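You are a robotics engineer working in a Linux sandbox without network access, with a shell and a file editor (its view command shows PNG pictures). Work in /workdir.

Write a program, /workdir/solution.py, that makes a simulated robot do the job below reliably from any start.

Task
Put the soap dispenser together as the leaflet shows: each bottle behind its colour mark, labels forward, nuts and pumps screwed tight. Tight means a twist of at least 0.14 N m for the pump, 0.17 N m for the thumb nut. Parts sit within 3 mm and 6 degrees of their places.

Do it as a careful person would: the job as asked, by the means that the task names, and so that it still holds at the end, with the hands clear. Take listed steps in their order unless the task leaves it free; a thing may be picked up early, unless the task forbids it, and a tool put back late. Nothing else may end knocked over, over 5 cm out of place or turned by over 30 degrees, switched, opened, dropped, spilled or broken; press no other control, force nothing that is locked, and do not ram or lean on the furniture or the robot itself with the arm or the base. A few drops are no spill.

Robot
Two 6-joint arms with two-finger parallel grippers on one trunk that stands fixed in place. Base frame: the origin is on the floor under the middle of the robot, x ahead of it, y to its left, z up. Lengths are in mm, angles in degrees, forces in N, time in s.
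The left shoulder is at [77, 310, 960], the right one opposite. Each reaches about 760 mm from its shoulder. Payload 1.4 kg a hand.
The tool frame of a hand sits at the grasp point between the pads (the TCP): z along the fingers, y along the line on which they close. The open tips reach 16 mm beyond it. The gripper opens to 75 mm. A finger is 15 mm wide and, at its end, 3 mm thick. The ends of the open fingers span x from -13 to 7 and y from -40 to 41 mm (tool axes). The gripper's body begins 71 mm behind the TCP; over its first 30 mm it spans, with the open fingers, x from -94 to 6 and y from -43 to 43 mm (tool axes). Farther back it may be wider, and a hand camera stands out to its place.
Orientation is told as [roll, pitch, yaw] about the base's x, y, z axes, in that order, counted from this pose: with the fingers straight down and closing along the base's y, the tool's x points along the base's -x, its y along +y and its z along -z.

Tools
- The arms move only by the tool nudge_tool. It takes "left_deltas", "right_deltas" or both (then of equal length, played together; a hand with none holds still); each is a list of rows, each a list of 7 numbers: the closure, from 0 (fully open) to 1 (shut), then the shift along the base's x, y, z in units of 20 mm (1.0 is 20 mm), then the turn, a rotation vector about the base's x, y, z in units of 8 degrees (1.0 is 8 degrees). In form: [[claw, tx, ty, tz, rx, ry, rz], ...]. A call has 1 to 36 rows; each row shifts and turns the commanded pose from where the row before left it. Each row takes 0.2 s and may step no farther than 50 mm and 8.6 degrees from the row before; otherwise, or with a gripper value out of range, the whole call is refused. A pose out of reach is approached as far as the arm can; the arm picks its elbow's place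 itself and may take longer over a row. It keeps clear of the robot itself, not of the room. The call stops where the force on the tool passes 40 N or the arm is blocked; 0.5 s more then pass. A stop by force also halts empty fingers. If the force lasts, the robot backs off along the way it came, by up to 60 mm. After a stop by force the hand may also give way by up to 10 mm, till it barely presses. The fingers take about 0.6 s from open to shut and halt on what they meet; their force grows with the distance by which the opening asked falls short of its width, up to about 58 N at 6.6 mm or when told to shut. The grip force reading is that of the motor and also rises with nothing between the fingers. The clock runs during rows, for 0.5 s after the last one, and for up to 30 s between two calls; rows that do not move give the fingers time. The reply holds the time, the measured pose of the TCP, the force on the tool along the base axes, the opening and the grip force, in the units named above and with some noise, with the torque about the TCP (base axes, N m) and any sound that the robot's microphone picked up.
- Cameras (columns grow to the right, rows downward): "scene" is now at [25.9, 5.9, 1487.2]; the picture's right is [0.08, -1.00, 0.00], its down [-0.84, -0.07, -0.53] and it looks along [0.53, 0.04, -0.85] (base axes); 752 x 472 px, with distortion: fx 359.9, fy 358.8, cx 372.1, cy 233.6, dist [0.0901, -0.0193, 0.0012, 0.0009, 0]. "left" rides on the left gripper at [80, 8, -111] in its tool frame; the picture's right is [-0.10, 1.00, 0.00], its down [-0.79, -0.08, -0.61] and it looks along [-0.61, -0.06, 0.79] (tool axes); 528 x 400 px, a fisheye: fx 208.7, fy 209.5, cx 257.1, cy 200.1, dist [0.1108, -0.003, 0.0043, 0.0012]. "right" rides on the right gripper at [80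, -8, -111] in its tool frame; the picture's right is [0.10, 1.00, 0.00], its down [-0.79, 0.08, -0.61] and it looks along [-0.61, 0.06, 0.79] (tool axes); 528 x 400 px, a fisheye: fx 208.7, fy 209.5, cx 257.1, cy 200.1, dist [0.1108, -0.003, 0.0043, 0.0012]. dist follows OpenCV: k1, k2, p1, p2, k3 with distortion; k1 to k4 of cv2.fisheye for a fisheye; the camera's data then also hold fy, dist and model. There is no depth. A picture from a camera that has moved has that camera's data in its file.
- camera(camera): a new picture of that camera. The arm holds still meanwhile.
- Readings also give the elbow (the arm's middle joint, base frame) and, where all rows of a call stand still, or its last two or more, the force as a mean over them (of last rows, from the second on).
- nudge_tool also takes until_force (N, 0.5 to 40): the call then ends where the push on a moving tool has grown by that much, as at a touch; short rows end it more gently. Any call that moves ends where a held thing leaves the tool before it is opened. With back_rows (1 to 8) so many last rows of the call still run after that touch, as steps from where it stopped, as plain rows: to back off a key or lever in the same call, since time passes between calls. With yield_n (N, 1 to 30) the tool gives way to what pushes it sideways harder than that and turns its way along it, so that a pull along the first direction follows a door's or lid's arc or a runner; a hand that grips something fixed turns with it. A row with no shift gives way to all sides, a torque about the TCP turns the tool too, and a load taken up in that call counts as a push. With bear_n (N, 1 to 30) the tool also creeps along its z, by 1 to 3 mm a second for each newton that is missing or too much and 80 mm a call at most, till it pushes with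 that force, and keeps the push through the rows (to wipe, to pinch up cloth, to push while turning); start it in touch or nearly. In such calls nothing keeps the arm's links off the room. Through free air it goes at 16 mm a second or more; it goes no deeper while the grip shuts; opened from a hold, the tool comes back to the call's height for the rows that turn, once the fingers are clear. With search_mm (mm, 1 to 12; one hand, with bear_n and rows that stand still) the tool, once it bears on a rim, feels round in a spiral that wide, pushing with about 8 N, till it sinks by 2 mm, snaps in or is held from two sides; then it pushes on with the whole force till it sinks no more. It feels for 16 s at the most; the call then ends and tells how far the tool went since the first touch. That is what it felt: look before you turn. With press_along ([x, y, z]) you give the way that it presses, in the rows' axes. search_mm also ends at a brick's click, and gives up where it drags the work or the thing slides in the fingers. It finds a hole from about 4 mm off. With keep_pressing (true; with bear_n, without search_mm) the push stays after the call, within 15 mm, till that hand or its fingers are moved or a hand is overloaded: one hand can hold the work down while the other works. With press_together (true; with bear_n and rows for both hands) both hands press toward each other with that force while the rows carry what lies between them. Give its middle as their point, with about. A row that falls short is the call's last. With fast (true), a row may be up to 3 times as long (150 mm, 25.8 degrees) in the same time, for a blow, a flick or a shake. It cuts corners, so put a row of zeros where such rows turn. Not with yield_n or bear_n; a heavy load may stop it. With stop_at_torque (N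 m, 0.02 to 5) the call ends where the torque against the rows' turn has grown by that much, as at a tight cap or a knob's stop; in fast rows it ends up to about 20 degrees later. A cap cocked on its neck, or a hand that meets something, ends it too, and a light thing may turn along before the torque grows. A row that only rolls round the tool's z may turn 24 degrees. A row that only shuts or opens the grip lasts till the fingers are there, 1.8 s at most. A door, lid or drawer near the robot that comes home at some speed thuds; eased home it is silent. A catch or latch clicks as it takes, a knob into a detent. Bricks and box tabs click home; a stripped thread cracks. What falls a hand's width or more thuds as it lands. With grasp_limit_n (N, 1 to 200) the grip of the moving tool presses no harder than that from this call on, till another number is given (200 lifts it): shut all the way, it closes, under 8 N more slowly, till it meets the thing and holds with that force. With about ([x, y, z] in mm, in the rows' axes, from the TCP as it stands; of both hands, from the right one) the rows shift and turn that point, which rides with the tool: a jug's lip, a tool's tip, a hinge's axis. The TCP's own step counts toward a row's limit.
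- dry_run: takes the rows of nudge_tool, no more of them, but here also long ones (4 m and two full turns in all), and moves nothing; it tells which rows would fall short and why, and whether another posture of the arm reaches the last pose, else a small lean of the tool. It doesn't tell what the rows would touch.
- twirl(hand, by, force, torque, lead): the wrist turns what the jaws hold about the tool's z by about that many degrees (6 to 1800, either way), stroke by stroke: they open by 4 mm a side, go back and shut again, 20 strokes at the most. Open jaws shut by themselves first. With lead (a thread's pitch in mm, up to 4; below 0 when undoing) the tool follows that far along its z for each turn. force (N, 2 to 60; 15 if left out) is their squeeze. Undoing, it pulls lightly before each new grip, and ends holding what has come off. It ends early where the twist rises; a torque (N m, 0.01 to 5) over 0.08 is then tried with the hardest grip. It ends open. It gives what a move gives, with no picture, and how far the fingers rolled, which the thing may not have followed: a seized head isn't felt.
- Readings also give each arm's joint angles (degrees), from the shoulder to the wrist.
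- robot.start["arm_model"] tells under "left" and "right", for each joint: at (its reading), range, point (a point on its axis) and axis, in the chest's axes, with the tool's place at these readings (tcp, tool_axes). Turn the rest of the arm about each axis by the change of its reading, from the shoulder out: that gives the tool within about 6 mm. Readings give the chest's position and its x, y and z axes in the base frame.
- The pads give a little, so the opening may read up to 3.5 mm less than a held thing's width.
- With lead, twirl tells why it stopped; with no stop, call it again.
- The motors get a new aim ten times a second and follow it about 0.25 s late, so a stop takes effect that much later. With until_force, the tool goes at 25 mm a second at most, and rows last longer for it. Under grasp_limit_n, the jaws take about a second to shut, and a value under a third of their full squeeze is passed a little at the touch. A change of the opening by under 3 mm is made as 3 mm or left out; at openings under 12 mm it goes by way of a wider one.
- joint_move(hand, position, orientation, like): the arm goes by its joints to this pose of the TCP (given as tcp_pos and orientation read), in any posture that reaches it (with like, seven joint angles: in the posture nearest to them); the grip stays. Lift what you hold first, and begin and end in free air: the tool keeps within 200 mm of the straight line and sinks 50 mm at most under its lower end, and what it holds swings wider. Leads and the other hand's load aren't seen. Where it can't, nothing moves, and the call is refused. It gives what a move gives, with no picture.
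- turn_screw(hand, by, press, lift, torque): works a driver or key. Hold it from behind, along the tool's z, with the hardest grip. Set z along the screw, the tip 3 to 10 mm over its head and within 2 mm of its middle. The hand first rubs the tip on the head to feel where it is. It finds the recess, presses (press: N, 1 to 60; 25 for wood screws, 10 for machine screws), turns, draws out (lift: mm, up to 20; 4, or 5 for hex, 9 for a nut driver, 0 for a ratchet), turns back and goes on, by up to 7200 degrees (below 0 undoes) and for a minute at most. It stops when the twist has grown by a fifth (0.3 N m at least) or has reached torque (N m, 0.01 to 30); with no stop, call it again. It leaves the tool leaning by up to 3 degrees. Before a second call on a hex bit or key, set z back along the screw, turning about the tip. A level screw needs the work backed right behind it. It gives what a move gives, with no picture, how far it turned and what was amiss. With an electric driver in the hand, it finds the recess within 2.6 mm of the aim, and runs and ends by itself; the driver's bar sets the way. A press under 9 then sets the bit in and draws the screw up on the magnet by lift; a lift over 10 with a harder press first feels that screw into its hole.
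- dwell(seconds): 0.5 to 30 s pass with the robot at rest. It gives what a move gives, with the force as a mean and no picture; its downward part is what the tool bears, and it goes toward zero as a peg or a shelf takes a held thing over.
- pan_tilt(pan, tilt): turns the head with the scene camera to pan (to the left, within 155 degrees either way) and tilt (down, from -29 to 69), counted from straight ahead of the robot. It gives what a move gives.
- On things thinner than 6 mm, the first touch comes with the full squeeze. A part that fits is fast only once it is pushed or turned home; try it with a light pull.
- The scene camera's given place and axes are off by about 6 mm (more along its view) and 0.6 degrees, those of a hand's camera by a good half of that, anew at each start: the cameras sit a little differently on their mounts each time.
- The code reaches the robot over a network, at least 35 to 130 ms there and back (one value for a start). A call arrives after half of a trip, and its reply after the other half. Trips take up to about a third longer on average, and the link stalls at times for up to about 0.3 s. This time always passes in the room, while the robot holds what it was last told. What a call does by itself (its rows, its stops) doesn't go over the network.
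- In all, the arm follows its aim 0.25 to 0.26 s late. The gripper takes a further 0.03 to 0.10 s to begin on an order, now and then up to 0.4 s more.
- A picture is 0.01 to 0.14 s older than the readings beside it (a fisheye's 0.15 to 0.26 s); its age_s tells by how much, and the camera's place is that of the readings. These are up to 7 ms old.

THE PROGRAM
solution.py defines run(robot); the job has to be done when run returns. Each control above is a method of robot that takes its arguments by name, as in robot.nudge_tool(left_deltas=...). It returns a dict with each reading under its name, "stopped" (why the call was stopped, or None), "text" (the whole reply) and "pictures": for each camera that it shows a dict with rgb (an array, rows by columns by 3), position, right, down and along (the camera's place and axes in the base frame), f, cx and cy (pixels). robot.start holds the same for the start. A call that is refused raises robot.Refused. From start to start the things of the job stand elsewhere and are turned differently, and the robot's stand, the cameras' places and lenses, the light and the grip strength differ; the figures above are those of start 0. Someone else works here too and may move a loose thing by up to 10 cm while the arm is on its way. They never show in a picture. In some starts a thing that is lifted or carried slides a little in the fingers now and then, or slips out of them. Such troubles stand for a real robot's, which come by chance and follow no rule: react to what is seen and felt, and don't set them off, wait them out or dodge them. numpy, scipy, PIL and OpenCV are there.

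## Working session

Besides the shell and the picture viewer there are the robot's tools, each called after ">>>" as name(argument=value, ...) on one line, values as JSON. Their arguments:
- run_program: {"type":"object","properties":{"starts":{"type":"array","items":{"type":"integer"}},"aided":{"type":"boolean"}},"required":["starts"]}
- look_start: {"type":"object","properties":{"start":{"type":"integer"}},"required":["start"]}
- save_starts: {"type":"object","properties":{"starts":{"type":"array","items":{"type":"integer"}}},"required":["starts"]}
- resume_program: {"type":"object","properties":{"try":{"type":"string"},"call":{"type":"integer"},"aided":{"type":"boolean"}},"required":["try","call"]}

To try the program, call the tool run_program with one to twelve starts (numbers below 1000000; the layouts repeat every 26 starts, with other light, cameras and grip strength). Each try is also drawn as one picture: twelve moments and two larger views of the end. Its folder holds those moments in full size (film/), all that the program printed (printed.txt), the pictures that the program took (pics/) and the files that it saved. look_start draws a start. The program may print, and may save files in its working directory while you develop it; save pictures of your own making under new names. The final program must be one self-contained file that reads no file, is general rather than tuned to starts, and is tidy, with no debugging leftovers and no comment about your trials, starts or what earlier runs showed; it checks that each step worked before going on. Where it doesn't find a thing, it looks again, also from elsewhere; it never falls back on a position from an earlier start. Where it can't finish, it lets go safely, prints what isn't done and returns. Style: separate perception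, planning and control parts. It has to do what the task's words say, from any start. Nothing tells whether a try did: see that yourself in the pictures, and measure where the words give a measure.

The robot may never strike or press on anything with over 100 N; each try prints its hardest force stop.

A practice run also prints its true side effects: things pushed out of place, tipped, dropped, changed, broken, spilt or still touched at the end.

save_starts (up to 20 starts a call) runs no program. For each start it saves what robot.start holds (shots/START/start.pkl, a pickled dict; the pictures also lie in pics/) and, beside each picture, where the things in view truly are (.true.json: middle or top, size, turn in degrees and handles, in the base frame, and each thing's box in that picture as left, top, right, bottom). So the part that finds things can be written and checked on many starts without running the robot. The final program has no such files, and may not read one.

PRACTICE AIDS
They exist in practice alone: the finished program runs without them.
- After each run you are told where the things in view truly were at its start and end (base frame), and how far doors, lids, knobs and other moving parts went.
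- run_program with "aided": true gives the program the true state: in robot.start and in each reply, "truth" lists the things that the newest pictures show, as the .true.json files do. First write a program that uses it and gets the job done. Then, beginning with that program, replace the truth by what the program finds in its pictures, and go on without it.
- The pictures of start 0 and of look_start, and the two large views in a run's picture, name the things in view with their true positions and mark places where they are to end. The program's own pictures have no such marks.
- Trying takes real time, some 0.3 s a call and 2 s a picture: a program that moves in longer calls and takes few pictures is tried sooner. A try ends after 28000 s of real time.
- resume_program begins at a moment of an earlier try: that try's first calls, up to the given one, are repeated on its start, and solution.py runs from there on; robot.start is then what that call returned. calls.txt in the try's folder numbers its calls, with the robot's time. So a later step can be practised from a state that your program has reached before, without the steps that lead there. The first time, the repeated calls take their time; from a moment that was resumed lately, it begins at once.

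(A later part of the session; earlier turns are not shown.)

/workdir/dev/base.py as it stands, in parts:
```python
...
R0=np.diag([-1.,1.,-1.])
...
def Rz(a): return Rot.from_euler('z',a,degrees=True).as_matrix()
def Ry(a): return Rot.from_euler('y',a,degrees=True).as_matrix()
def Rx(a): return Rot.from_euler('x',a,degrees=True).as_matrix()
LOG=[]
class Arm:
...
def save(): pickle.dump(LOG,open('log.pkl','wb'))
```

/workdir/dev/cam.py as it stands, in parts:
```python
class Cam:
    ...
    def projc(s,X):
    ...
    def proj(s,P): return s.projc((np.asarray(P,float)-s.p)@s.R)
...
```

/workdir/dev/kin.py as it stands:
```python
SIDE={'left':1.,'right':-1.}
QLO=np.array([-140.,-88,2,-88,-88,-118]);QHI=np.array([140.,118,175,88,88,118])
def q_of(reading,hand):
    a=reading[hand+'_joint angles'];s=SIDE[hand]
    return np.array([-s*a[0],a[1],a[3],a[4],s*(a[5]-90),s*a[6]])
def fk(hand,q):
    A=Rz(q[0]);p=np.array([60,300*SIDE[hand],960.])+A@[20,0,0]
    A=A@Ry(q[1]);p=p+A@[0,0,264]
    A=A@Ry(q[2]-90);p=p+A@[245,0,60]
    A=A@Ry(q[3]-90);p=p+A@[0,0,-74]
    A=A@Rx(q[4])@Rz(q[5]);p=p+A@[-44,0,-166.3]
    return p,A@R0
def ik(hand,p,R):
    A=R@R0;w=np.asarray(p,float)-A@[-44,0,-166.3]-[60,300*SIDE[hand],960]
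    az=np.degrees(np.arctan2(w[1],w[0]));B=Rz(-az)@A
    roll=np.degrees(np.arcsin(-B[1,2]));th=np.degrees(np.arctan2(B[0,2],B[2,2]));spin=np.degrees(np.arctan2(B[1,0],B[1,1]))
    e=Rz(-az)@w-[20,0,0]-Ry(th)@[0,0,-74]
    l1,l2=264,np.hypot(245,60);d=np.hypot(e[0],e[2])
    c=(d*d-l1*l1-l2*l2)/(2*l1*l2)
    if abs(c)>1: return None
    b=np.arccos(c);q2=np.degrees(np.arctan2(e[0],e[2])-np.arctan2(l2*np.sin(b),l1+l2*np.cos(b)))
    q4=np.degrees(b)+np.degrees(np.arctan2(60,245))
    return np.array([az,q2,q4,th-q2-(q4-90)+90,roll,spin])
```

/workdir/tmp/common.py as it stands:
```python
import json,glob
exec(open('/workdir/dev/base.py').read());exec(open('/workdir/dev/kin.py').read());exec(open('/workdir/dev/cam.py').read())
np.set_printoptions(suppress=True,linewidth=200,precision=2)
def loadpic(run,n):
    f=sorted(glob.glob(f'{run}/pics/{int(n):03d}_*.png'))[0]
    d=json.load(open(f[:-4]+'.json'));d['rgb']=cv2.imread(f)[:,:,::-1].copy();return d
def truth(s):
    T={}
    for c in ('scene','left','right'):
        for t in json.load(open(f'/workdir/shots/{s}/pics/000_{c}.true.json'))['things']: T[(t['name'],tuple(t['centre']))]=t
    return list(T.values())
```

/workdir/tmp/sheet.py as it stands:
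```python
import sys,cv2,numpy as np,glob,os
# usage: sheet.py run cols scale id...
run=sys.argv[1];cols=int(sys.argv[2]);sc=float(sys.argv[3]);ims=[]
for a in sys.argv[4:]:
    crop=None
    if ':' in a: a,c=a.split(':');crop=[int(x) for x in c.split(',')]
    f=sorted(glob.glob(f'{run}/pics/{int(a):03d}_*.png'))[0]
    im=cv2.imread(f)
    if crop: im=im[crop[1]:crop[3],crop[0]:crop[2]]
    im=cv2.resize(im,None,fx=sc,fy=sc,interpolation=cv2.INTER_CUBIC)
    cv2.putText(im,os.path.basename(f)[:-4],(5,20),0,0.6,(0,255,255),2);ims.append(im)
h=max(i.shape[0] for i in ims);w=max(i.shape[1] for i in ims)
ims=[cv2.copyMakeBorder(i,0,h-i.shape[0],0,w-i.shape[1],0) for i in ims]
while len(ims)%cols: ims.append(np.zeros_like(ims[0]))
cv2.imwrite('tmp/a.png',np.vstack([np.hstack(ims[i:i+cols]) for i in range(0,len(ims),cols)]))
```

View /workdir/tmp/a.png

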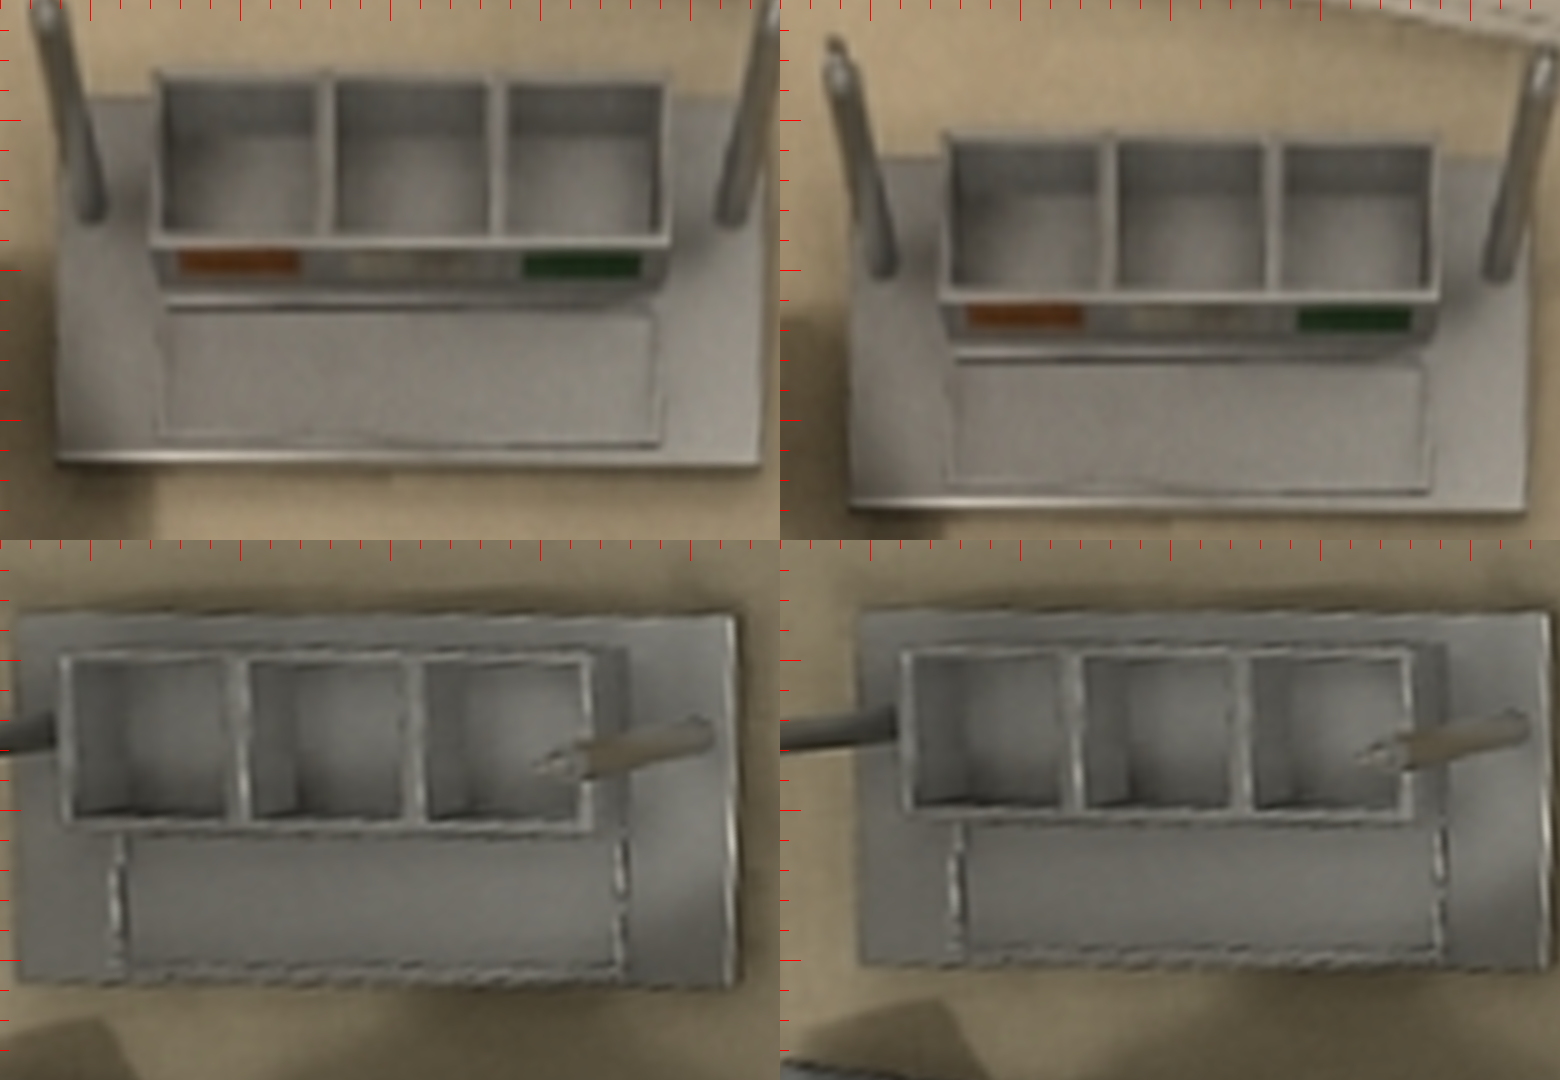

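```bash
cd /workdir; cat > tmp/e3.py <<'E'
def ok(h,p,R,m=4):
    q=ik(h,p,R)
    return q is not None and (q>QLO+m).all() and (q<QHI-m).all() and q[2]>32
def qmove(A,q1):
    h=A.h;q0=ik(h,A.p,A.R);n=max(1,int(np.ceil((abs(q1-q0)/[3,3,3,5,5,6]).max())));rows=[]
    for i in range(1,n+1):
        P,R=fk(h,q0+(q1-q0)*i/n)
        rv=Rot.from_matrix(R@A.R.T).as_rotvec(degrees=True);d=P-A.p
        k=int(np.ceil(max(np.linalg.norm(rv)/8.3,np.linalg.norm(d)/48,1e-6)))
        rows+=[[A.claw,*(d/20/k),*(rv/8/k)]]*k;A.p,A.R=P,R
    rows+=[[A.claw,0,0,0,0,0,0]]*2
    for i in range(0,len(rows),36): A.last=A.r.nudge_tool(**{h+'_deltas':[[float(x) for x in r] for r in rows[i:i+36]]})
def shot(A,tag,cam=None):
    r=A.r.camera(camera=cam or A.h)
    LOG.append(dict(tag=tag,hand=A.h,cam=cam or A.h,pic=r['pictures'][cam or A.h],read={k:v for k,v in A.last.items() if k not in('pictures','text')},qc=ik(A.h,A.p,A.R)))
def pose(h,p,tilt,spin,side=0):
    az=np.degrees(np.arctan2(p[1]-300*SIDE[h],p[0]-60))
    return Rz(az)@Ry(-tilt)@Rx(side)@Rz(spin)@R0
def tour(A,c,n,rng,tag,zlo=900,zhi=950,rad=50):
    V=[]
    while len(V)<n:
        tilt=rng.uniform(0,32);spin=rng.uniform(-105,105) if len(V)%2 else rng.uniform(-40,40)
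        p=np.array([c[0]+rng.uniform(-rad,rad),c[1]+rng.uniform(-rad,rad),rng.uniform(zlo,zhi)])
        R=pose(A.h,p,tilt,spin,rng.uniform(-8,8))
        if ok(A.h,p,R) and p[0]<570: V.append(ik(A.h,p,R))
    V.sort(key=lambda q:q[5]+rng.normal(0,25))
    for q in V: qmove(A,q);shot(A,tag)
def run(robot):
    T={}
    for t in robot.start['truth']: T.setdefault(t['name'],t)
    LOG.append(dict(tag='start',truth=robot.start['truth'],start=robot.start))
    L=Arm(robot,'left');Rr=Arm(robot,'right');rng=np.random.default_rng(int(T['dispenser holder']['centre'][0]))
    H=T['dispenser holder']['centre']
    try:
        qmove(Rr,np.array([-35,5,100,75,0,30.]))
        tour(L,H,16,rng,'holder')
        tour(L,T['bottle board']['centre'],8,rng,'bb',rad=70)
        qmove(L,np.array([35,5,100,75,0,-30.]))
        tour(Rr,T['pump board']['centre'],12,rng,'pb',rad=70)
        tour(Rr,[H[0]-20,H[1]-30],8,rng,'holder')
        qmove(Rr,np.array([-35,5,100,75,0,30.]))
        shot(Rr,'scene','scene')
    finally: save()
E
cat dev/base.py dev/kin.py tmp/e3.py > solution.py
```

```text
(no output)
```

>>> run_program(starts=[3,13,18], aided=true)

```text
start 3: the program ran to its end; ended at 139 s after 92 calls; force stops 0; side effects: none; picture: runs/006_start3/film.png
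truly, at the start (base frame, mm): dispenser holder middle [370.0, 115.0, 798.0], turned 10.0 degrees; shampoo refill bottle middle [492.0, 391.0, 806.0], turned -98.0 degrees; conditioner refill bottle middle [463.0, 507.0, 806.0], turned -98.0 degrees; body wash refill bottle middle [388.0, 406.0, 806.0], turned -98.0 degrees; lock plate middle [375.0, -52.0, 763.0], turned -6.0 degrees; drip pan middle [302.0, 558.0, 757.0], turned -25.0 degrees; pump middle [520.0, -62.0, 813.0], turned -96.0 degrees; pump middle [513.0, -131.0, 813.0], turned -96.0 degrees; pump middle [506.0, -201.0, 813.0], turned -96.0 degrees; thumb nut middle [319.0, -176.0, 756.0], turned 133.0 degrees; thumb nut middle [431.0, -182.0, 756.0], turned -138.0 degrees; bottle board middle [396.0, 461.0, 744.0], turned -98.0 degrees; note block middle [258.0, 685.0, 780.0], turned -86.0 degrees; steel cup middle [258.0, 780.0, 777.0], turned -90.0 degrees; green caddy middle [435.0, 730.0, 772.0], turned -90.0 degrees; pump board middle [404.0, -120.0, 780.0], turned -96.0 degrees
truly, at the end (base frame, mm): dispenser holder middle [370.0, 115.0, 798.0], turned 10.0 degrees; shampoo refill bottle middle [492.0, 391.0, 806.0], turned -98.0 degrees; conditioner refill bottle middle [463.0, 507.0, 806.0], turned -98.0 degrees; body wash refill bottle middle [388.0, 406.0, 806.0], turned -98.0 degrees; lock plate middle [375.0, -52.0, 763.0], turned -6.0 degrees; drip pan middle [302.0, 558.0, 757.0], turned -25.0 degrees; pump middle [520.0, -62.0, 813.0], turned -96.0 degrees; pump middle [513.0, -131.0, 813.0], turned -96.0 degrees; pump middle [506.0, -201.0, 813.0], turned -96.0 degrees; thumb nut middle [319.0, -176.0, 756.0], turned 133.0 degrees; thumb nut middle [431.0, -182.0, 756.0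], turned -138.0 degrees; bottle board middle [396.0, 461.0, 744.0], turned -98.0 degrees; note block middle [258.0, 685.0, 780.0], turned -86.0 degrees; green caddy middle [435.0, 730.0, 772.0], turned -90.0 degrees; steel cup middle [258.0, 780.0, 777.0], turned -90.0 degrees; pump board middle [404.0, -120.0, 780.0], turned -96.0 degrees

start 13: the program ran to its end; ended at 141 s after 92 calls; force stops 0; side effects: none; picture: runs/006_start13/film.png
truly, at the start (base frame, mm): dispenser holder middle [343.0, 135.0, 798.0], turned -28.0 degrees; shampoo refill bottle middle [484.0, 363.0, 806.0], turned -144.0 degrees; conditioner refill bottle middle [449.0, 453.0, 806.0], turned -89.0 degrees; body wash refill bottle middle [391.0, 342.0, 806.0], turned -89.0 degrees; lock plate middle [364.0, -80.0, 763.0], turned 2.0 degrees; drip pan middle [320.0, 417.0, 757.0], turned -85.0 degrees; pump middle [509.0, -70.0, 813.0], turned -88.0 degrees; pump middle [511.0, -140.0, 813.0], turned -88.0 degrees; pump middle [514.0, -210.0, 813.0], turned -88.0 degrees; thumb nut middle [336.0, -174.0, 756.0], turned 60.0 degrees; thumb nut middle [383.0, -189.0, 756.0], turned -88.0 degrees; pump board middle [402.0, -143.0, 780.0], turned -88.0 degrees; bottle board middle [390.0, 397.0, 744.0], turned -89.0 degrees
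truly, at the end (base frame, mm): dispenser holder middle [343.0, 135.0, 798.0], turned -28.0 degrees; shampoo refill bottle middle [484.0, 363.0, 806.0], turned -144.0 degrees; conditioner refill bottle middle [449.0, 453.0, 806.0], turned -89.0 degrees; body wash refill bottle middle [391.0, 342.0, 806.0], turned -89.0 degrees; lock plate middle [364.0, -80.0, 763.0], turned 2.0 degrees; drip pan middle [320.0, 417.0, 757.0], turned -85.0 degrees; pump middle [509.0, -70.0, 813.0], turned -88.0 degrees; pump middle [511.0, -140.0, 813.0], turned -88.0 degrees; pump middle [514.0, -210.0, 813.0], turned -88.0 degrees; thumb nut middle [336.0, -174.0, 756.0], turned 60.0 degrees; thumb nut middle [383.0, -189.0, 756.0], turned -88.0 degrees; note block middle [258.0, 585.0, 780.0], turned -86.0 degrees; bottle board middle [390.0, 397.0, 744.0], turned -89.0 degrees; steel cup middle [258.0, 680.0, 777.0], turned -90.0 degrees; green caddy middle [435.0, 630.0, 772.0], turned -90.0 degrees; pump board middle [402.0, -143.0, 780.0], turned -88.0 degrees

start 18: the program ran to its end; ended at 146 s after 92 calls; force stops 0; side effects: none; picture: runs/006_start18/film.png
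truly, at the start (base frame, mm): dispenser holder middle [471.0, 119.0, 798.0], turned -77.0 degrees; shampoo refill bottle middle [499.0, 357.0, 806.0], turned -82.0 degrees; conditioner refill bottle middle [454.0, 434.0, 806.0], turned 79.0 degrees; body wash refill bottle middle [395.0, 343.0, 806.0], turned -82.0 degrees; lock plate middle [376.0, -109.0, 763.0], turned 1.0 degrees; drip pan middle [291.0, 326.0, 757.0], turned 89.0 degrees; pump middle [521.0, -101.0, 813.0], turned -89.0 degrees; pump middle [523.0, -171.0, 813.0], turned -89.0 degrees; pump middle [525.0, -241.0, 813.0], turned -89.0 degrees; thumb nut middle [372.0, -214.0, 756.0], turned -154.0 degrees; thumb nut middle [435.0, -207.0, 756.0], turned 120.0 degrees; note block middle [258.0, 635.0, 780.0], turned -86.0 degrees; bottle board middle [388.0, 397.0, 744.0], turned -82.0 degrees; steel cup middle [258.0, 730.0, 777.0], turned -90.0 degrees; green caddy middle [435.0, 680.0, 772.0], turned -90.0 degrees; pump board middle [414.0, -173.0, 780.0], turned -89.0 degrees
truly, at the end (base frame, mm): dispenser holder middle [471.0, 119.0, 798.0], turned -77.0 degrees; shampoo refill bottle middle [499.0, 357.0, 806.0], turned -82.0 degrees; conditioner refill bottle middle [454.0, 434.0, 806.0], turned 79.0 degrees; body wash refill bottle middle [395.0, 343.0, 806.0], turned -82.0 degrees; lock plate middle [376.0, -109.0, 763.0], turned 1.0 degrees; drip pan middle [291.0, 326.0, 757.0], turned 89.0 degrees; pump middle [521.0, -101.0, 813.0], turned -89.0 degrees; pump middle [523.0, -171.0, 813.0], turned -89.0 degrees; pump middle [525.0, -241.0, 813.0], turned -89.0 degrees; thumb nut middle [372.0, -214.0, 756.0], turned -154.0 degrees; thumb nut middle [435.0, -207.0, 756.0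], turned 120.0 degrees; note block middle [258.0, 635.0, 780.0], turned -86.0 degrees; bottle board middle [388.0, 397.0, 744.0], turned -82.0 degrees; steel cup middle [258.0, 730.0, 777.0], turned -90.0 degrees; green caddy middle [435.0, 680.0, 772.0], turned -90.0 degrees; pump board middle [414.0, -173.0, 780.0], turned -89.0 degrees
```

```bash
cd /workdir; ls runs
```

```text
003_start7
004_start0
005_start0
006_start13
006_start18
006_start3
```

```bash
cd /workdir; python3 tmp/sheet.py runs/006_start13 4 0.75 $(ls runs/006_start13/pics | grep png | grep -v ^000 | cut -c1-3 | awk 'NR%3==1' | head -16)
```

```text
(no output)
```

View /workdir/tmp/a.png

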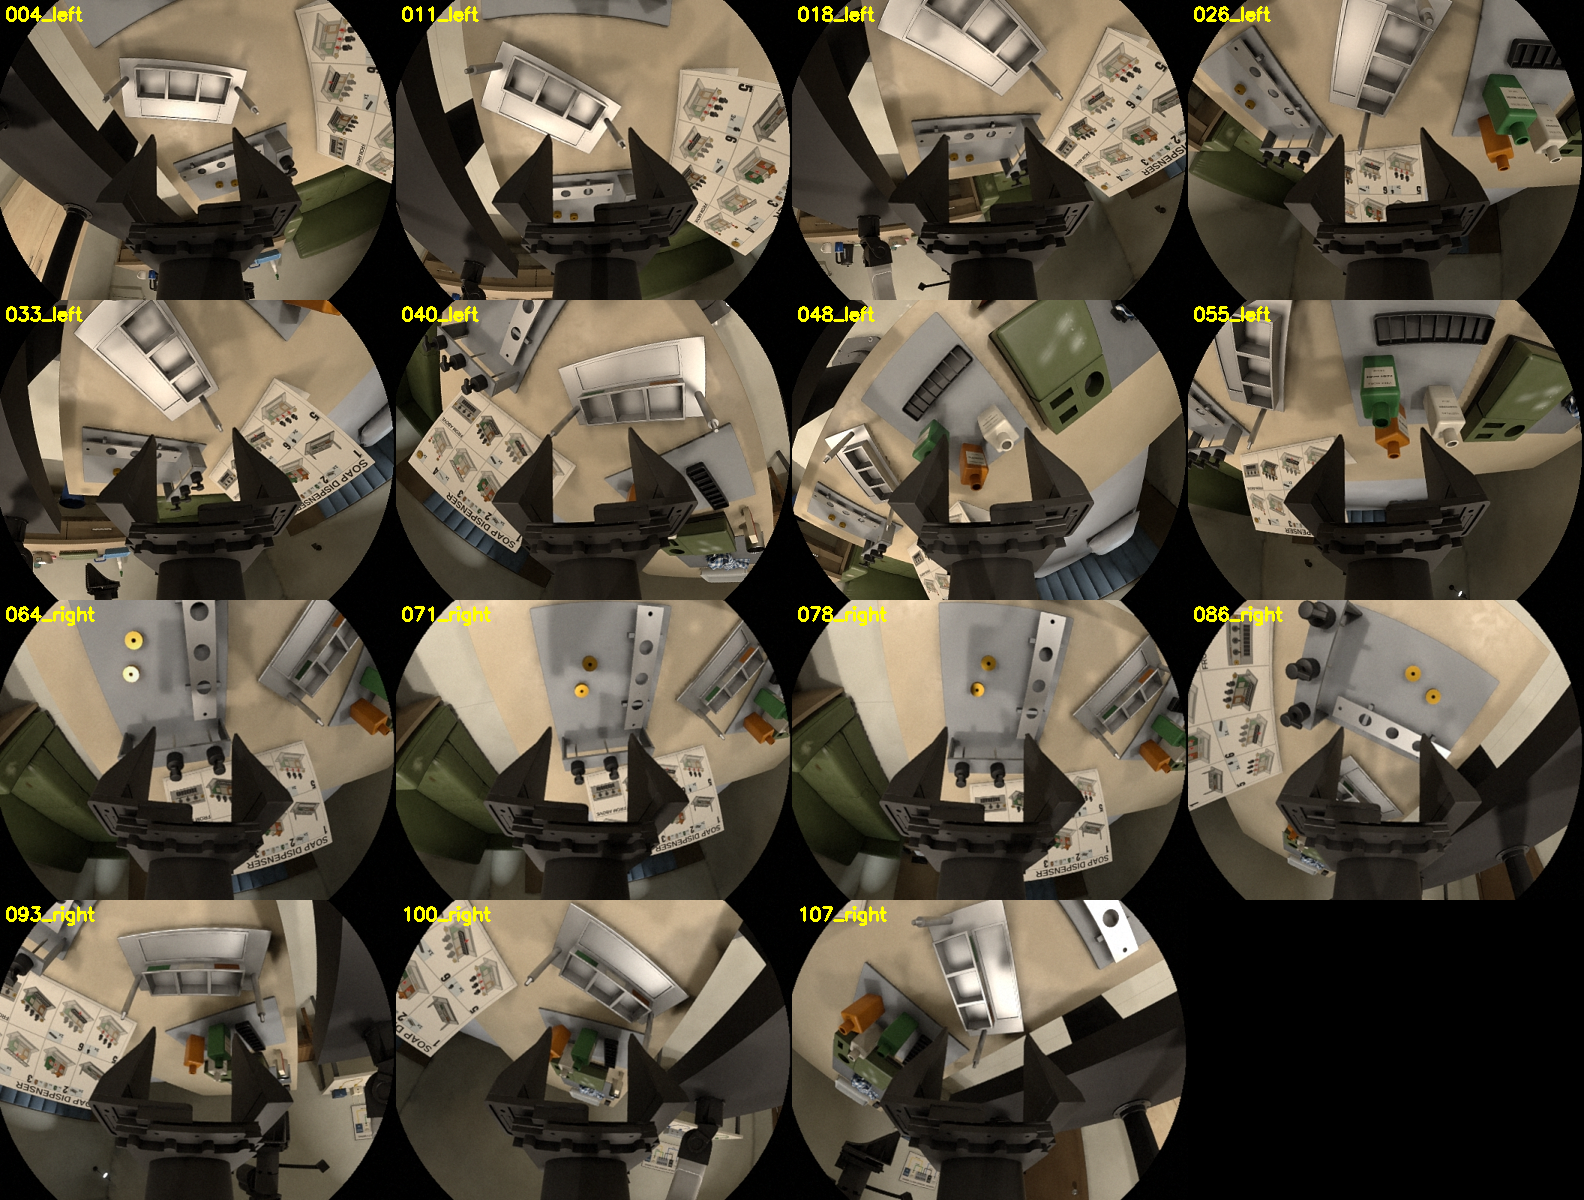

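```bash
cd /workdir; cat > dev/vis.py <<'E'
from scipy.ndimage import map_coordinates
def rv2R(v): return Rot.from_rotvec(v).as_matrix()
class Shape:
    COUNTS=None
    def __init__(s,name,pitch=4.):
        s.name=name;s.pitch=pitch;s.boxes=[];s.cyls=[];s.sides=[];s.P=np.zeros((0,3));s.T=np.zeros((0,3));s.W=np.zeros(0);s.E=np.zeros(0,int);s.ne=0
    def _n(s,length,least=1):
        n=max(least,int(round(length/s.pitch)));s.ne+=1
        return n if Shape.COUNTS is None else Shape.COUNTS.setdefault((s.name,s.ne),n)
    def _add(s,P,T,w):
        s.P=np.vstack([s.P,P]);s.T=np.vstack([s.T,T]);s.W=np.r_[s.W,np.full(len(P),w)];s.E=np.r_[s.E,np.full(len(P),s.ne)]
    def line(s,a,b,w=1.,trim=1.5):
        a=np.array(a,float);b=np.array(b,float);L=np.linalg.norm(b-a);t=(b-a)/L;n=s._n(L-2*trim)
        s._add(a+t*(trim+(L-2*trim)*(np.arange(n)[:,None]+.5)/n),np.tile(t,(n,1)),w)
    def rect(s,x0,x1,y0,y1,z,w=1.,trim=1.5):
        c=[(x0,y0,z),(x1,y0,z),(x1,y1,z),(x0,y1,z)]
        for i in range(4): s.line(c[i],c[(i+1)%4],w,trim)
    def circle(s,x,y,r,z,w=1.):
        n=s._n(4*np.pi*r,10);a=np.arange(n)*2*np.pi/n
        s._add(np.c_[x+r*np.cos(a),y+r*np.sin(a),np.full(n,z)],np.c_[-np.sin(a),np.cos(a),0*a],w)
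    def box(s,x0,x1,y0,y1,z0,z1): s.boxes.append([x0,y0,z0,x1,y1,z1])
    def cyl(s,x,y,r,z0,z1,w=1.):
        s.cyls.append([x,y,r,z0,z1])
        if w: s.sides.append((x,y,r,z0,z1,w,s._n(2*(z1-z0-2)),s.ne))
    def samples(s,eye):
        P,T,W,E=[s.P],[s.T],[s.W],[s.E]
        for x,y,r,z0,z1,w,n,e in s.sides:
            d=np.hypot(eye[0]-x,eye[1]-y);a=np.arctan2(eye[1]-y,eye[0]-x);b=np.arccos(min(1,r/d))
            z=z0+1+(z1-z0-2)*(np.arange(n)+.5)/n
            for sg in (-1,1):
                P.append(np.c_[np.full(n,x+r*np.cos(a+sg*b)),np.full(n,y+r*np.sin(a+sg*b)),z]);T.append(np.tile([0,0,1.],(n,1)));W.append(np.full(n,w*(d>1.3*r)));E.append(np.full(n,e))
        return np.vstack(P),np.vstack(T),np.concatenate(W),np.concatenate(E)
    def hides(s,eye,P,grow):
        D=P-eye;D=np.where(abs(D)<1e-9,1e-9,D);hit=np.zeros(len(P),bool)
        for b in s.boxes:
            t0=(np.array(b[:3])-grow-eye)/D;t1=(np.array(b[3:])+grow-eye)/D
            near=np.minimum(t0,t1).max(1);far=np.maximum(t0,t1).min(1)
            hit|=(near<far)&(far>0)&(near<1)
        for x,y,r,z0,z1 in s.cyls:
            o=eye[:2]-[x,y];a=(D[:,:2]**2).sum(1);b=D[:,:2]@o;disc=b*b-a*(o@o-(r+grow)**2);root=np.sqrt(np.maximum(disc,0))
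            t0=(z0-grow-eye[2])/D[:,2];t1=(z1+grow-eye[2])/D[:,2]
            near=np.maximum((-b-root)/a,np.minimum(t0,t1));far=np.minimum((-b+root)/a,np.maximum(t0,t1))
            hit|=(disc>0)&(near<far)&(far>0)&(near<1)
        return hit
class Body:
    def __init__(s,shape,t,R): s.shape=shape;s.t=np.array(t,float);s.R=np.array(R,float)
    def world(s,P): return np.asarray(P,float)@s.R.T+s.t
    def local(s,P): return (np.asarray(P,float)-s.t)@s.R
    @property
    def yaw(s): return np.degrees(np.arctan2(s.R[1,0],s.R[0,0]))
class View(Cam):
    def __init__(s,d,mask=None):
        Cam.__init__(s,d)
        h,w=s.rgb.shape[:2];s.free=np.ones((h,w),np.uint8)
        if s.fish:
            v,u=np.mgrid[:h,:w];s.free[np.hypot(u-s.cx,v-s.cy)>262]=0
        if mask is not None: s.free[mask]=0
        s.free[:3]=s.free[-3:]=0;s.free[:,:3]=s.free[:,-3:]=0
        f=cv2.GaussianBlur(s.rgb.astype(np.float32),(0,0),.6)
        lum=f.mean(2);tot=lum+25
        s.feat=np.dstack([2*np.sqrt(lum+10)/np.sqrt(np.median(lum[s.free>0])+10),1.6*(f[...,0]-f[...,2])/tot,1.6*(f[...,1]-.5*(f[...,0]+f[...,2]))/tot]).astype(np.float32)
        s.gx=cv2.Sobel(s.feat,cv2.CV_32F,1,0,ksize=3)/8;s.gy=cv2.Sobel(s.feat,cv2.CV_32F,0,1,ksize=3)/8
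        s._maps={}
    def seen(s,uv):
        h,w=s.free.shape;u=np.clip(np.rint(uv[...,0]),0,w-1).astype(int);v=np.clip(np.rint(uv[...,1]),0,h-1).astype(int)
        return s.free[v,u]>0
    def outline(s,body,scene=()):
        eye=body.local(s.p);Pl,T,W,E=body.shape.samples(eye)
        keep=(W>0)&~body.shape.hides(eye,Pl,-.15);P=body.world(Pl)
        for o in scene:
            if o is not body: keep&=~o.shape.hides(o.local(s.p),o.local(P),-.15)
        uv=s.proj(P);t=s.proj(P+.1*T@body.R.T)-uv;ln=np.linalg.norm(t,axis=1)+1e-12
        rng=np.linalg.norm(P-s.p,axis=1)
        keep&=s.seen(uv)&(ln>.1*.25*s.fx/rng)&((P-s.p)@s.R[:,2]>.2*rng)
        n=np.c_[-t[:,1],t[:,0]]/ln[:,None]
        return dict(idx=np.flatnonzero(keep),Pl=Pl[keep],P=P[keep],uv=uv[keep],n=n[keep],w=W[keep],E=E[keep])
    def edges_near(s,uv,n,reach,most=4):
        d=np.arange(-reach-1,reach+1.01,.5);t=np.c_[n[:,1],-n[:,0]]
        gn=0;gt=0
        for a in (-1.,0,1.):
            Q=(uv[:,None]+d[None,:,None]*n[:,None]+a*t[:,None]).astype(np.float32)
            gx=cv2.remap(s.gx,Q[...,0],Q[...,1],cv2.INTER_CUBIC);gy=cv2.remap(s.gy,Q[...,0],Q[...,1],cv2.INTER_CUBIC)
            gn=gn+gx*n[:,None,:1]+gy*n[:,None,1:];gt=gt+gx*t[:,None,:1]+gy*t[:,None,1:]
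        g=np.linalg.norm(gn,axis=2)/3;q=np.linalg.norm(gt,axis=2)/3
        a,b,c=g[:,:-2],g[:,1:-1],g[:,2:]
        peak=(b>a)&(b>=c)&s.seen(uv[:,None]+d[None,1:-1,None]*n[:,None])
        off=d[1:-1]+.25*(a-c)/np.minimum(a-2*b+c,-1e-9)
        e=np.maximum(b-1.2*q[:,1:-1],0);st=np.where(peak,e*e/(e*e+.035**2),0)
        k=np.argsort(-st,1)[:,:most];i=np.arange(len(uv))[:,None]
        return np.clip(off[i,k],-99,99),st[i,k]
    def edge_maps(s,spread):
        if spread not in s._maps:
            M=[];K=cv2.getStructuringElement(cv2.MORPH_ELLIPSE,(2*spread+1,)*2)
            for a in np.arange(12)*np.pi/12:
                gn=np.linalg.norm(s.gx*np.cos(a)+s.gy*np.sin(a),axis=2);gt=np.linalg.norm(s.gy*np.cos(a)-s.gx*np.sin(a),axis=2)
                e=np.maximum(gn-2*gt,0);m=(e*e/(e*e+.035**2)*s.free).astype(np.float32)
                m=cv2.GaussianBlur(cv2.dilate(m,K),(0,0),.5+.4*spread)
                m-=.6*cv2.blur(m,(6*spread+9,)*2);M.append(m*s.free)
            s._maps[spread]=np.array(M)
        return s._maps[spread]
    def score(s,uv,n,w,spread):
        M=s.edge_maps(spread);b=np.rint(np.arctan2(n[:,1],n[:,0])/np.pi*12).astype(int)%12
        u=np.clip(np.rint(uv[...,0]),0,M.shape[2]-1).astype(int);v=np.clip(np.rint(uv[...,1]),0,M.shape[1]-1).astype(int)
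        return M[b,v,u]@w/w.sum()
    def slope(s,P,n):
        return np.stack([((s.proj(P+e*.05)-s.proj(P-e*.05))*n).sum(1)/.1 for e in np.eye(3)],1)
def aim_camera(view,bodies,scene=(),span=7.):
    O=[view.outline(b,scene) for b in bodies];P=np.vstack([o['P'] for o in O]);n=np.vstack([o['n'] for o in O]);w=np.concatenate([o['w'] for o in O])
    k=max(1,len(P)//350);P,n,w=P[::k],n[::k],w[::k]
    X=(P-view.p)@view.R;ax=X.mean(0);ax/=np.linalg.norm(ax);e1=np.cross(ax,[0,1,0]);e1/=np.linalg.norm(e1);e2=np.cross(ax,e1)
    g=np.radians(np.arange(-span,span+.01,.7));V=np.array([a*e1+b*e2 for a in g for b in g]);best=[]
    for dz in (-12,0,12):
      for c in np.radians([-5,-2.5,0,2.5,5]):
        Rs=rv2R(V+c*ax);sc=view.score(view.projc(np.einsum('nj,kji->kni',X-dz*ax,Rs)),n,w,2);i=sc.argmax();best.append((sc[i],dz,Rs[i]))
    sc,dz,R=max(best,key=lambda b:b[0]);view.p=view.p+view.R@ax*dz;view.R=view.R@R
    return sc
def soft_match(r,st,sig):
    k=st*np.exp(-.5*(r/sig)**2);tot=k.sum(1)
    return (k*r).sum(1)/(tot+1e-9),tot/(tot+.15)
def refine(view,bodies,scene=(),cam_sd=None,body_sd=None,sigmas=(4,2.5,1.5,1,.7)):
    """cam_sd / body_sd[i]: 6 prior deviations (mm, deg); 0 holds a coordinate fixed"""
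    body_sd=body_sd or [None]*len(bodies);sd=np.concatenate([np.zeros(6) if x is None else np.array(x,float) for x in [cam_sd]+list(body_sd)]).reshape(-1,6)
    sd[:,3:]=np.radians(sd[:,3:]);sd=sd.ravel();act=sd>0;x=np.zeros(len(sd));H=None
    for sig in sigmas:
        O=[view.outline(b,scene) for b in bodies]
        for o in O:
            if len(o['P']): o['off'],o['st']=view.edges_near(o['uv'],o['n'],int(np.ceil(2.5*sig)))
        for it in range(4):
            H=np.diag(1/np.where(act,sd,1)**2);g=-H@x
            for i,(b,o) in enumerate(zip(bodies,O)):
                if not len(o['P']): o['c']=o['r']=np.zeros(0);continue
                P=b.world(o['Pl']);r=o['off']-((view.proj(P)-o['uv'])*o['n']).sum(1)[:,None]
                o['r'],o['c']=soft_match(r,o['st'],sig);G=view.slope(P,o['n']);J=np.zeros((len(P),len(sd)))
                J[:,:3]=-G;J[:,3:6]=-np.cross(P-view.p,G);J[:,6*i+6:6*i+9]=G;J[:,6*i+9:6*i+12]=np.cross(P-b.t,G)
                w=o['c']*o['w']/(1+sig**2);H=H+J.T@(J*w[:,None]);g=g+J.T@(w*o['r'])
            if not act.any(): break
            d=np.zeros(len(sd));d[act]=1.3*np.linalg.solve(H[np.ix_(act,act)],g[act]);x+=d;d=d.reshape(-1,6)
            view.p=view.p+d[0,:3];view.R=rv2R(d[0,3:])@view.R
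            for b,e in zip(bodies,d[1:]): b.t=b.t+e[:3];b.R=rv2R(e[3:])@b.R
    return O,H
def draw(view,bodies,scene=(),sc=3,pad=15):
    O=[view.outline(b,scene) for b in bodies];uv=np.vstack([o['uv'] for o in O]);h,w=view.free.shape
    x0,y0=np.maximum(uv.min(0)-pad,0).astype(int);x1,y1=np.minimum(uv.max(0)+pad,[w,h]).astype(int)
    im=cv2.resize(view.rgb[y0:y1,x0:x1,::-1],None,fx=sc,fy=sc,interpolation=cv2.INTER_CUBIC)
    for u,v in uv: cv2.circle(im,(int(((u-x0+.5)*sc-.5)*16),int(((v-y0+.5)*sc-.5)*16)),14,(255,0,255),-1,cv2.LINE_AA,4)
    return im
def tile(ims,cols,f='tmp/a.png',maxw=1600):
    ims=list(ims);rows=[]
    for i in range(0,len(ims),cols):
        h=max(m.shape[0] for m in ims[i:i+cols]);rows.append(np.hstack([cv2.copyMakeBorder(m,0,h-m.shape[0],0,2,0) for m in ims[i:i+cols]]))
    w=max(r.shape[1] for r in rows);m=np.vstack([cv2.copyMakeBorder(r,0,2,0,w-r.shape[1],0) for r in rows])
    if w>maxw: m=cv2.resize(m,None,fx=maxw/w,fy=maxw/w,interpolation=cv2.INTER_AREA)
    cv2.imwrite(f,m)
E
cat > tmp/shapes0.py <<'E'
HP=dict(bz=8,wz=44,yc=22,pitch=56,pin=25,px=83.7,py=27.7,postx=108,posty=22,postr=5,postz=102,studr=2.6,rx=83,ry0=-56,ry1=-12,rz=10)
def holder_shape(p):
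    g=type('o',(),p);s=Shape('holder')
    s.box(-120,120,-62,62,0,g.bz);s.rect(-120,120,-62,62,g.bz);s.rect(-120,120,-62,62,0,.5)
    s.rect(-g.px,g.px,g.yc-g.py,g.yc+g.py,g.wz)
    s.box(-g.px,g.px,g.yc-g.py,g.yc-g.pin,g.bz,g.wz);s.box(-g.px,g.px,g.yc+g.pin,g.yc+g.py,g.bz,g.wz)
    xs=[-g.px]
    for i in (-1,0,1):
        s.rect(i*g.pitch-g.pin,i*g.pitch+g.pin,g.yc-g.pin,g.yc+g.pin,g.wz);xs+=[i*g.pitch-g.pin,i*g.pitch+g.pin]
    xs.append(g.px)
    for i in range(4): s.box(xs[2*i],xs[2*i+1],g.yc-g.py,g.yc+g.py,g.bz,g.wz)
    for a in (-1,1):
        for b in (-1,1): s.line((a*g.px,g.yc+b*g.py,g.bz),(a*g.px,g.yc+b*g.py,g.wz),.5)
        s.cyl(a*g.postx,g.posty,g.postr,g.bz,g.postz);s.cyl(a*g.postx,g.posty,g.studr,g.postz,116);s.circle(a*g.postx,g.posty,g.postr,g.postz,.5)
    s.rect(-g.px,g.px,g.yc-g.py,g.yc+g.py,g.bz,.3)
    s.rect(-g.rx,g.rx,g.ry0,g.ry1,g.rz,.3)
    return s
E
cat >> tmp/common.py <<'E'
exec(open('/workdir/dev/vis.py').read())
def grip_mask(L,h):
    ims=np.array([cv2.GaussianBlur(e['pic']['rgb'].max(2),(0,0),1) for e in L if e.get('cam')==h])
    m=(np.percentile(ims,70,axis=0)<85).astype(np.uint8);m[:160]=0
    m=cv2.morphologyEx(m,cv2.MORPH_CLOSE,np.ones((7,7),np.uint8));m[300:]=1
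    return cv2.dilate(m,np.ones((7,7),np.uint8))>0
E
cat > tmp/f1.py <<'E'
exec(open('tmp/common.py').read());exec(open('tmp/shapes0.py').read())
ims=[];OUT=[]
for run in ('006_start13','006_start3','006_start18'):
    L=pickle.load(open(f'runs/{run}/log.pkl','rb'));T={t['name']:t for t in L[0]['truth']};t=T['dispenser holder']
    M={h:grip_mask(L,h) for h in SIDE}
    for i,e in enumerate(L):
        if e['tag']!='holder': continue
        v=View(e['pic'],M[e['cam']]);p0,R00=v.p.copy(),v.R.copy()
        b=Body(holder_shape(HP),[*t['centre'][:2],740],Rz(t['yaw']))
        t0=time.time();sc=aim_camera(v,[b],span=9);O,H=refine(v,[b],cam_sd=[20]*3+[5]*3)
        print(run,i,e['cam'],round(sc,2),O[0]['c'].mean().round(2),len(O[0]['c']),(v.p-p0).round(1),Rot.from_matrix(v.R@R00.T).as_rotvec(degrees=True).round(1),round(time.time()-t0,1))
        OUT.append((run,i,v.p,v.R))
        if run=='006_start13' and i in(1,5,9,13,16,38): ims.append(draw(v,[b]))
pickle.dump(OUT,open('tmp/hold_poses.pkl','wb'))
tile(ims,3)
E
python3 tmp/f1.py
```

```text
006_start13 1 left 0.55 0.76 831 [-6.6 -5.9  9. ] [ 1.5 -2.7  0.7] 0.7
006_start13 2 left 0.53 0.75 764 [-6.1 -9.5  9.8] [ 1.9 -2.9  0.4] 0.7
006_start13 3 left 0.54 0.8 585 [-5.6 -9.5  5.9] [ 1.9 -2.9  0.5] 0.9
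006_start13 4 left 0.55 0.76 824 [-7.8 -9.7  6.8] [ 1.6 -3.   0.5] 0.6
006_start13 5 left 0.53 0.78 659 [-4.1 -7.3  7. ] [ 2.1 -2.6  0.8] 1.0
006_start13 6 left 0.54 0.78 732 [-5.3 -8.3  9.1] [ 1.5 -2.5  1.2] 0.6
006_start13 7 left 0.52 0.78 532 [-3.1 -8.6  8.7] [ 2.3 -1.8  0.8] 0.8
006_start13 8 left 0.49 0.71 658 [5.5 0.5 7.1] [-0.  -0.5  1. ] 1.0
006_start13 9 left 0.54 0.78 603 [-2.7 -9.7  4.7] [ 1.7 -2.   0.7] 0.8
006_start13 10 left 0.53 0.71 635 [ 2.  -6.3  5.1] [ 2.  -0.5  1.1] 1.0
006_start13 11 left 0.53 0.75 820 [ -7.4 -10.7   7.9] [ 2.4 -2.9  1.3] 0.6
006_start13 12 left 0.55 0.78 597 [ -2.4 -11.4   9.5] [ 2.7 -2.   0.7] 0.7
006_start13 13 left 0.54 0.79 618 [ -4.2 -11.2   7.5] [ 2.4 -1.9  0.8] 0.8
006_start13 14 left 0.52 0.72 653 [ 1.6 -7.9  8. ] [ 1.8 -1.1  1.1] 0.9
006_start13 15 left 0.53 0.71 847 [14.8 -2.3 15.4] [0.4 1.9 1.5] 0.6
006_start13 16 left 0.52 0.72 823 [ 2.4 -3.7  5. ] [ 1.  -0.5  1.6] 0.7
006_start13 37 right 0.49 0.6 823 [-2.9 -1.   3.9] [ 1.7 -1.1  1. ] 0.7
006_start13 38 right 0.42 0.64 717 [ 1.7 22.2 16.4] [-3.1  1.  -0.6] 0.6
006_start13 39 right 0.52 0.63 790 [-16.4  -1.4  -8.1] [ 3.2 -3.  -1.2] 0.7
006_start13 40 right 0.5 0.62 790 [-15.    3.4  -0.3] [ 2.  -1.4 -1.7] 0.7
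006_start13 41 right 0.51 0.66 824 [-14.8   6.8   2.8] [ 0.6 -2.4 -1.4] 0.7
006_start13 42 right 0.5 0.67 776 [ 1.4 13.2  9.7] [-0.9  1.3 -0.9] 0.7
006_start13 43 right 0.51 0.69 818 [-9.   9.5  6.1] [ 0.  -0.9 -1.2] 0.7
006_start13 44 right 0.54 0.7 778 [-10.3   4.5   4.6] [ 1.3 -0.5 -0.5] 0.5
006_start3 1 left 0.5 0.65 689 [ 11.1 -18.9  22.6] [ 4.4  1.2 -1.2] 0.5
006_start3 2 left 0.52 0.65 827 [  3.1 -11.3   9.4] [ 3.8 -2.2 -1.5] 0.6
006_start3 3 left 0.51 0.62 827 [  1.5 -15.9  13.9] [ 4.9 -2.2 -0.9] 0.6
006_start3 4 left 0.52 0.75 765 [ 4.3 -8.8  4.8] [ 1.5 -2.2 -1.3] 0.5
006_start3 5 left 0.52 0.62 829 [ -0.5 -12.7  11. ] [ 3.  -2.6 -1.6] 0.6
006_start3 6 left 0.52 0.67 646 [  7.2 -10.    9.8] [ 4.7 -0.6 -1.5] 0.9
006_start3 7 left 0.5 0.69 742 [  7.3 -11.7  11.8] [ 6.  -0.2 -1.4] 0.5
006_start3 8 left 0.49 0.65 830 [  1.7 -16.5  10.8] [ 4.4 -2.4 -0.7] 0.6
006_start3 9 left 0.53 0.68 825 [ 2.5 -9.7  6.4] [ 3. -2. -1.] 0.6
006_start3 10 left 0.51 0.68 834 [ 9.5 -8.  12.6] [ 4.6  0.6 -1.5] 0.6
006_start3 11 left 0.55 0.71 539 [ 4.5 -4.1  1.6] [ 2.3 -1.4 -2. ] 0.6
006_start3 12 left 0.49 0.72 527 [13.3  3.1 13.9] [ 1.4  2.2 -0.7] 0.7
006_start3 13 left 0.5 0.72 500 [4.4 5.6 0.7] [ 0.8 -1.  -1.2] 0.6
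006_start3 14 left 0.54 0.71 660 [-4.7 -0.1 -0.8] [ 1.9 -1.1 -2.2] 0.9
006_start3 15 left 0.52 0.72 785 [-2.3  5.7  4.1] [ 0.6 -1.  -1.6] 0.6
006_start3 16 left 0.54 0.66 759 [  5.6 -18.2  12.6] [ 5.2 -1.3 -1.1] 0.5
006_start3 37 right 0.47 0.71 595 [17.9 11.2 12.5] [-2.5  2.1 -0.8] 0.5
006_start3 38 right 0.51 0.74 682 [12.2 18.8  7.1] [-3.1  0.4 -1.5] 0.8
006_start3 39 right 0.5 0.72 750 [ 8.9 11.   1.8] [-1.7 -0.3 -0.9] 0.5
006_start3 40 right 0.54 0.69 802 [-1.9 20.7 16.9] [-3.9 -0.8 -0.6] 0.5
006_start3 41 right 0.48 0.67 712 [11.3 14.  11.1] [-3.   1.5 -0.7] 0.5
006_start3 42 right 0.51 0.63 812 [-5.8 23.4 18.9] [-4.6 -1.2 -1. ] 0.6
006_start3 43 right 0.49 0.66 742 [-5.2 13.2  6.3] [-2.1 -1.4 -1.3] 0.5
006_start3 44 right 0.51 0.62 798 [-7.4 10.6  9. ] [-3.9  0.3 -1.3] 0.5
006_start18 1 left 0.52 0.77 650 [-9.5 -8.6 13.2] [ 0.  -2.9  1. ] 0.9
006_start18 2 left 0.48 0.72 641 [-13.6  -7.9  12. ] [-0.  -3.5  0.3] 0.6
006_start18 3 left 0.51 0.69 849 [  3.1 -11.   14.5] [ 0.3 -0.1  0.9] 0.6
006_start18 4 left 0.51 0.76 489 [ -2.3 -13.3  18.6] [ 1.7 -0.6  1.9] 0.7
006_start18 5 left 0.51 0.7 873 [ -2.2 -16.4  18.2] [ 1.5 -1.2  1.2] 0.6
006_start18 6 left 0.53 0.77 676 [ -6.4 -10.3  10.9] [ 0.6 -2.2  1.3] 0.5
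006_start18 7 left 0.51 0.72 816 [ -1.1 -14.1  10. ] [ 0.7 -1.5  1.1] 0.6
006_start18 8 left 0.48 0.77 484 [  0.6 -15.5  14.5] [ 1.4 -0.1  1.2] 0.7
006_start18 9 left 0.52 0.7 825 [ 1.1 -4.  10.9] [-0.5 -0.9  1. ] 0.6
006_start18 10 left 0.48 0.64 675 [-6.2 -1.   5.5] [-1.2 -3.   0.7] 0.9
006_start18 11 left 0.5 0.7 724 [-4.3 -5.4  5.4] [ 0.  -2.4  1.3] 0.6
006_start18 12 left 0.5 0.64 800 [-13.5  -7.5   3.9] [ 0.  -4.4  0.8] 0.6
006_start18 13 left 0.52 0.7 828 [-4.1 -4.4  5.5] [-0.3 -2.3  1.6] 0.6
006_start18 14 left 0.54 0.68 799 [-1.3 -3.1 11. ] [-0.4 -1.4  0.9] 0.6
006_start18 15 left 0.54 0.77 761 [-5.6 -4.3  5.9] [ 0.3 -2.5  0.9] 0.6
006_start18 16 left 0.53 0.7 825 [ 0.2 -7.4  8.9] [-0.6 -1.5  1.9] 0.6
006_start18 37 right 0.52 0.67 788 [ -9.7 -11.6  -9.3] [-1.8 -1.6  0.7] 0.6
006_start18 38 right 0.49 0.64 810 [ 1.5 -2.6  2.3] [-3.   2.6  0.1] 0.6
006_start18 39 right 0.55 0.65 823 [ -8.1 -13.2  -6.6] [-1.8 -0.7  1. ] 0.6
006_start18 40 right 0.54 0.63 843 [-23.5  -1.2  -2.6] [-3.3 -1.6 -1. ] 0.6
006_start18 41 right 0.52 0.66 820 [-13.4 -11.2  -5.2] [-2.3 -1.9  0.2] 0.6
006_start18 42 right 0.51 0.68 720 [ 8.1  0.4 14.6] [-5.6  2.5  0.4] 0.6
006_start18 43 right 0.54 0.67 825 [-9.2 -4.4 13. ] [-5.1  0.4  0.3] 0.6
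006_start18 44 right 0.48 0.68 724 [ 7.8 -4.7  3.5] [-4.2  1.7  0.4] 0.6
```

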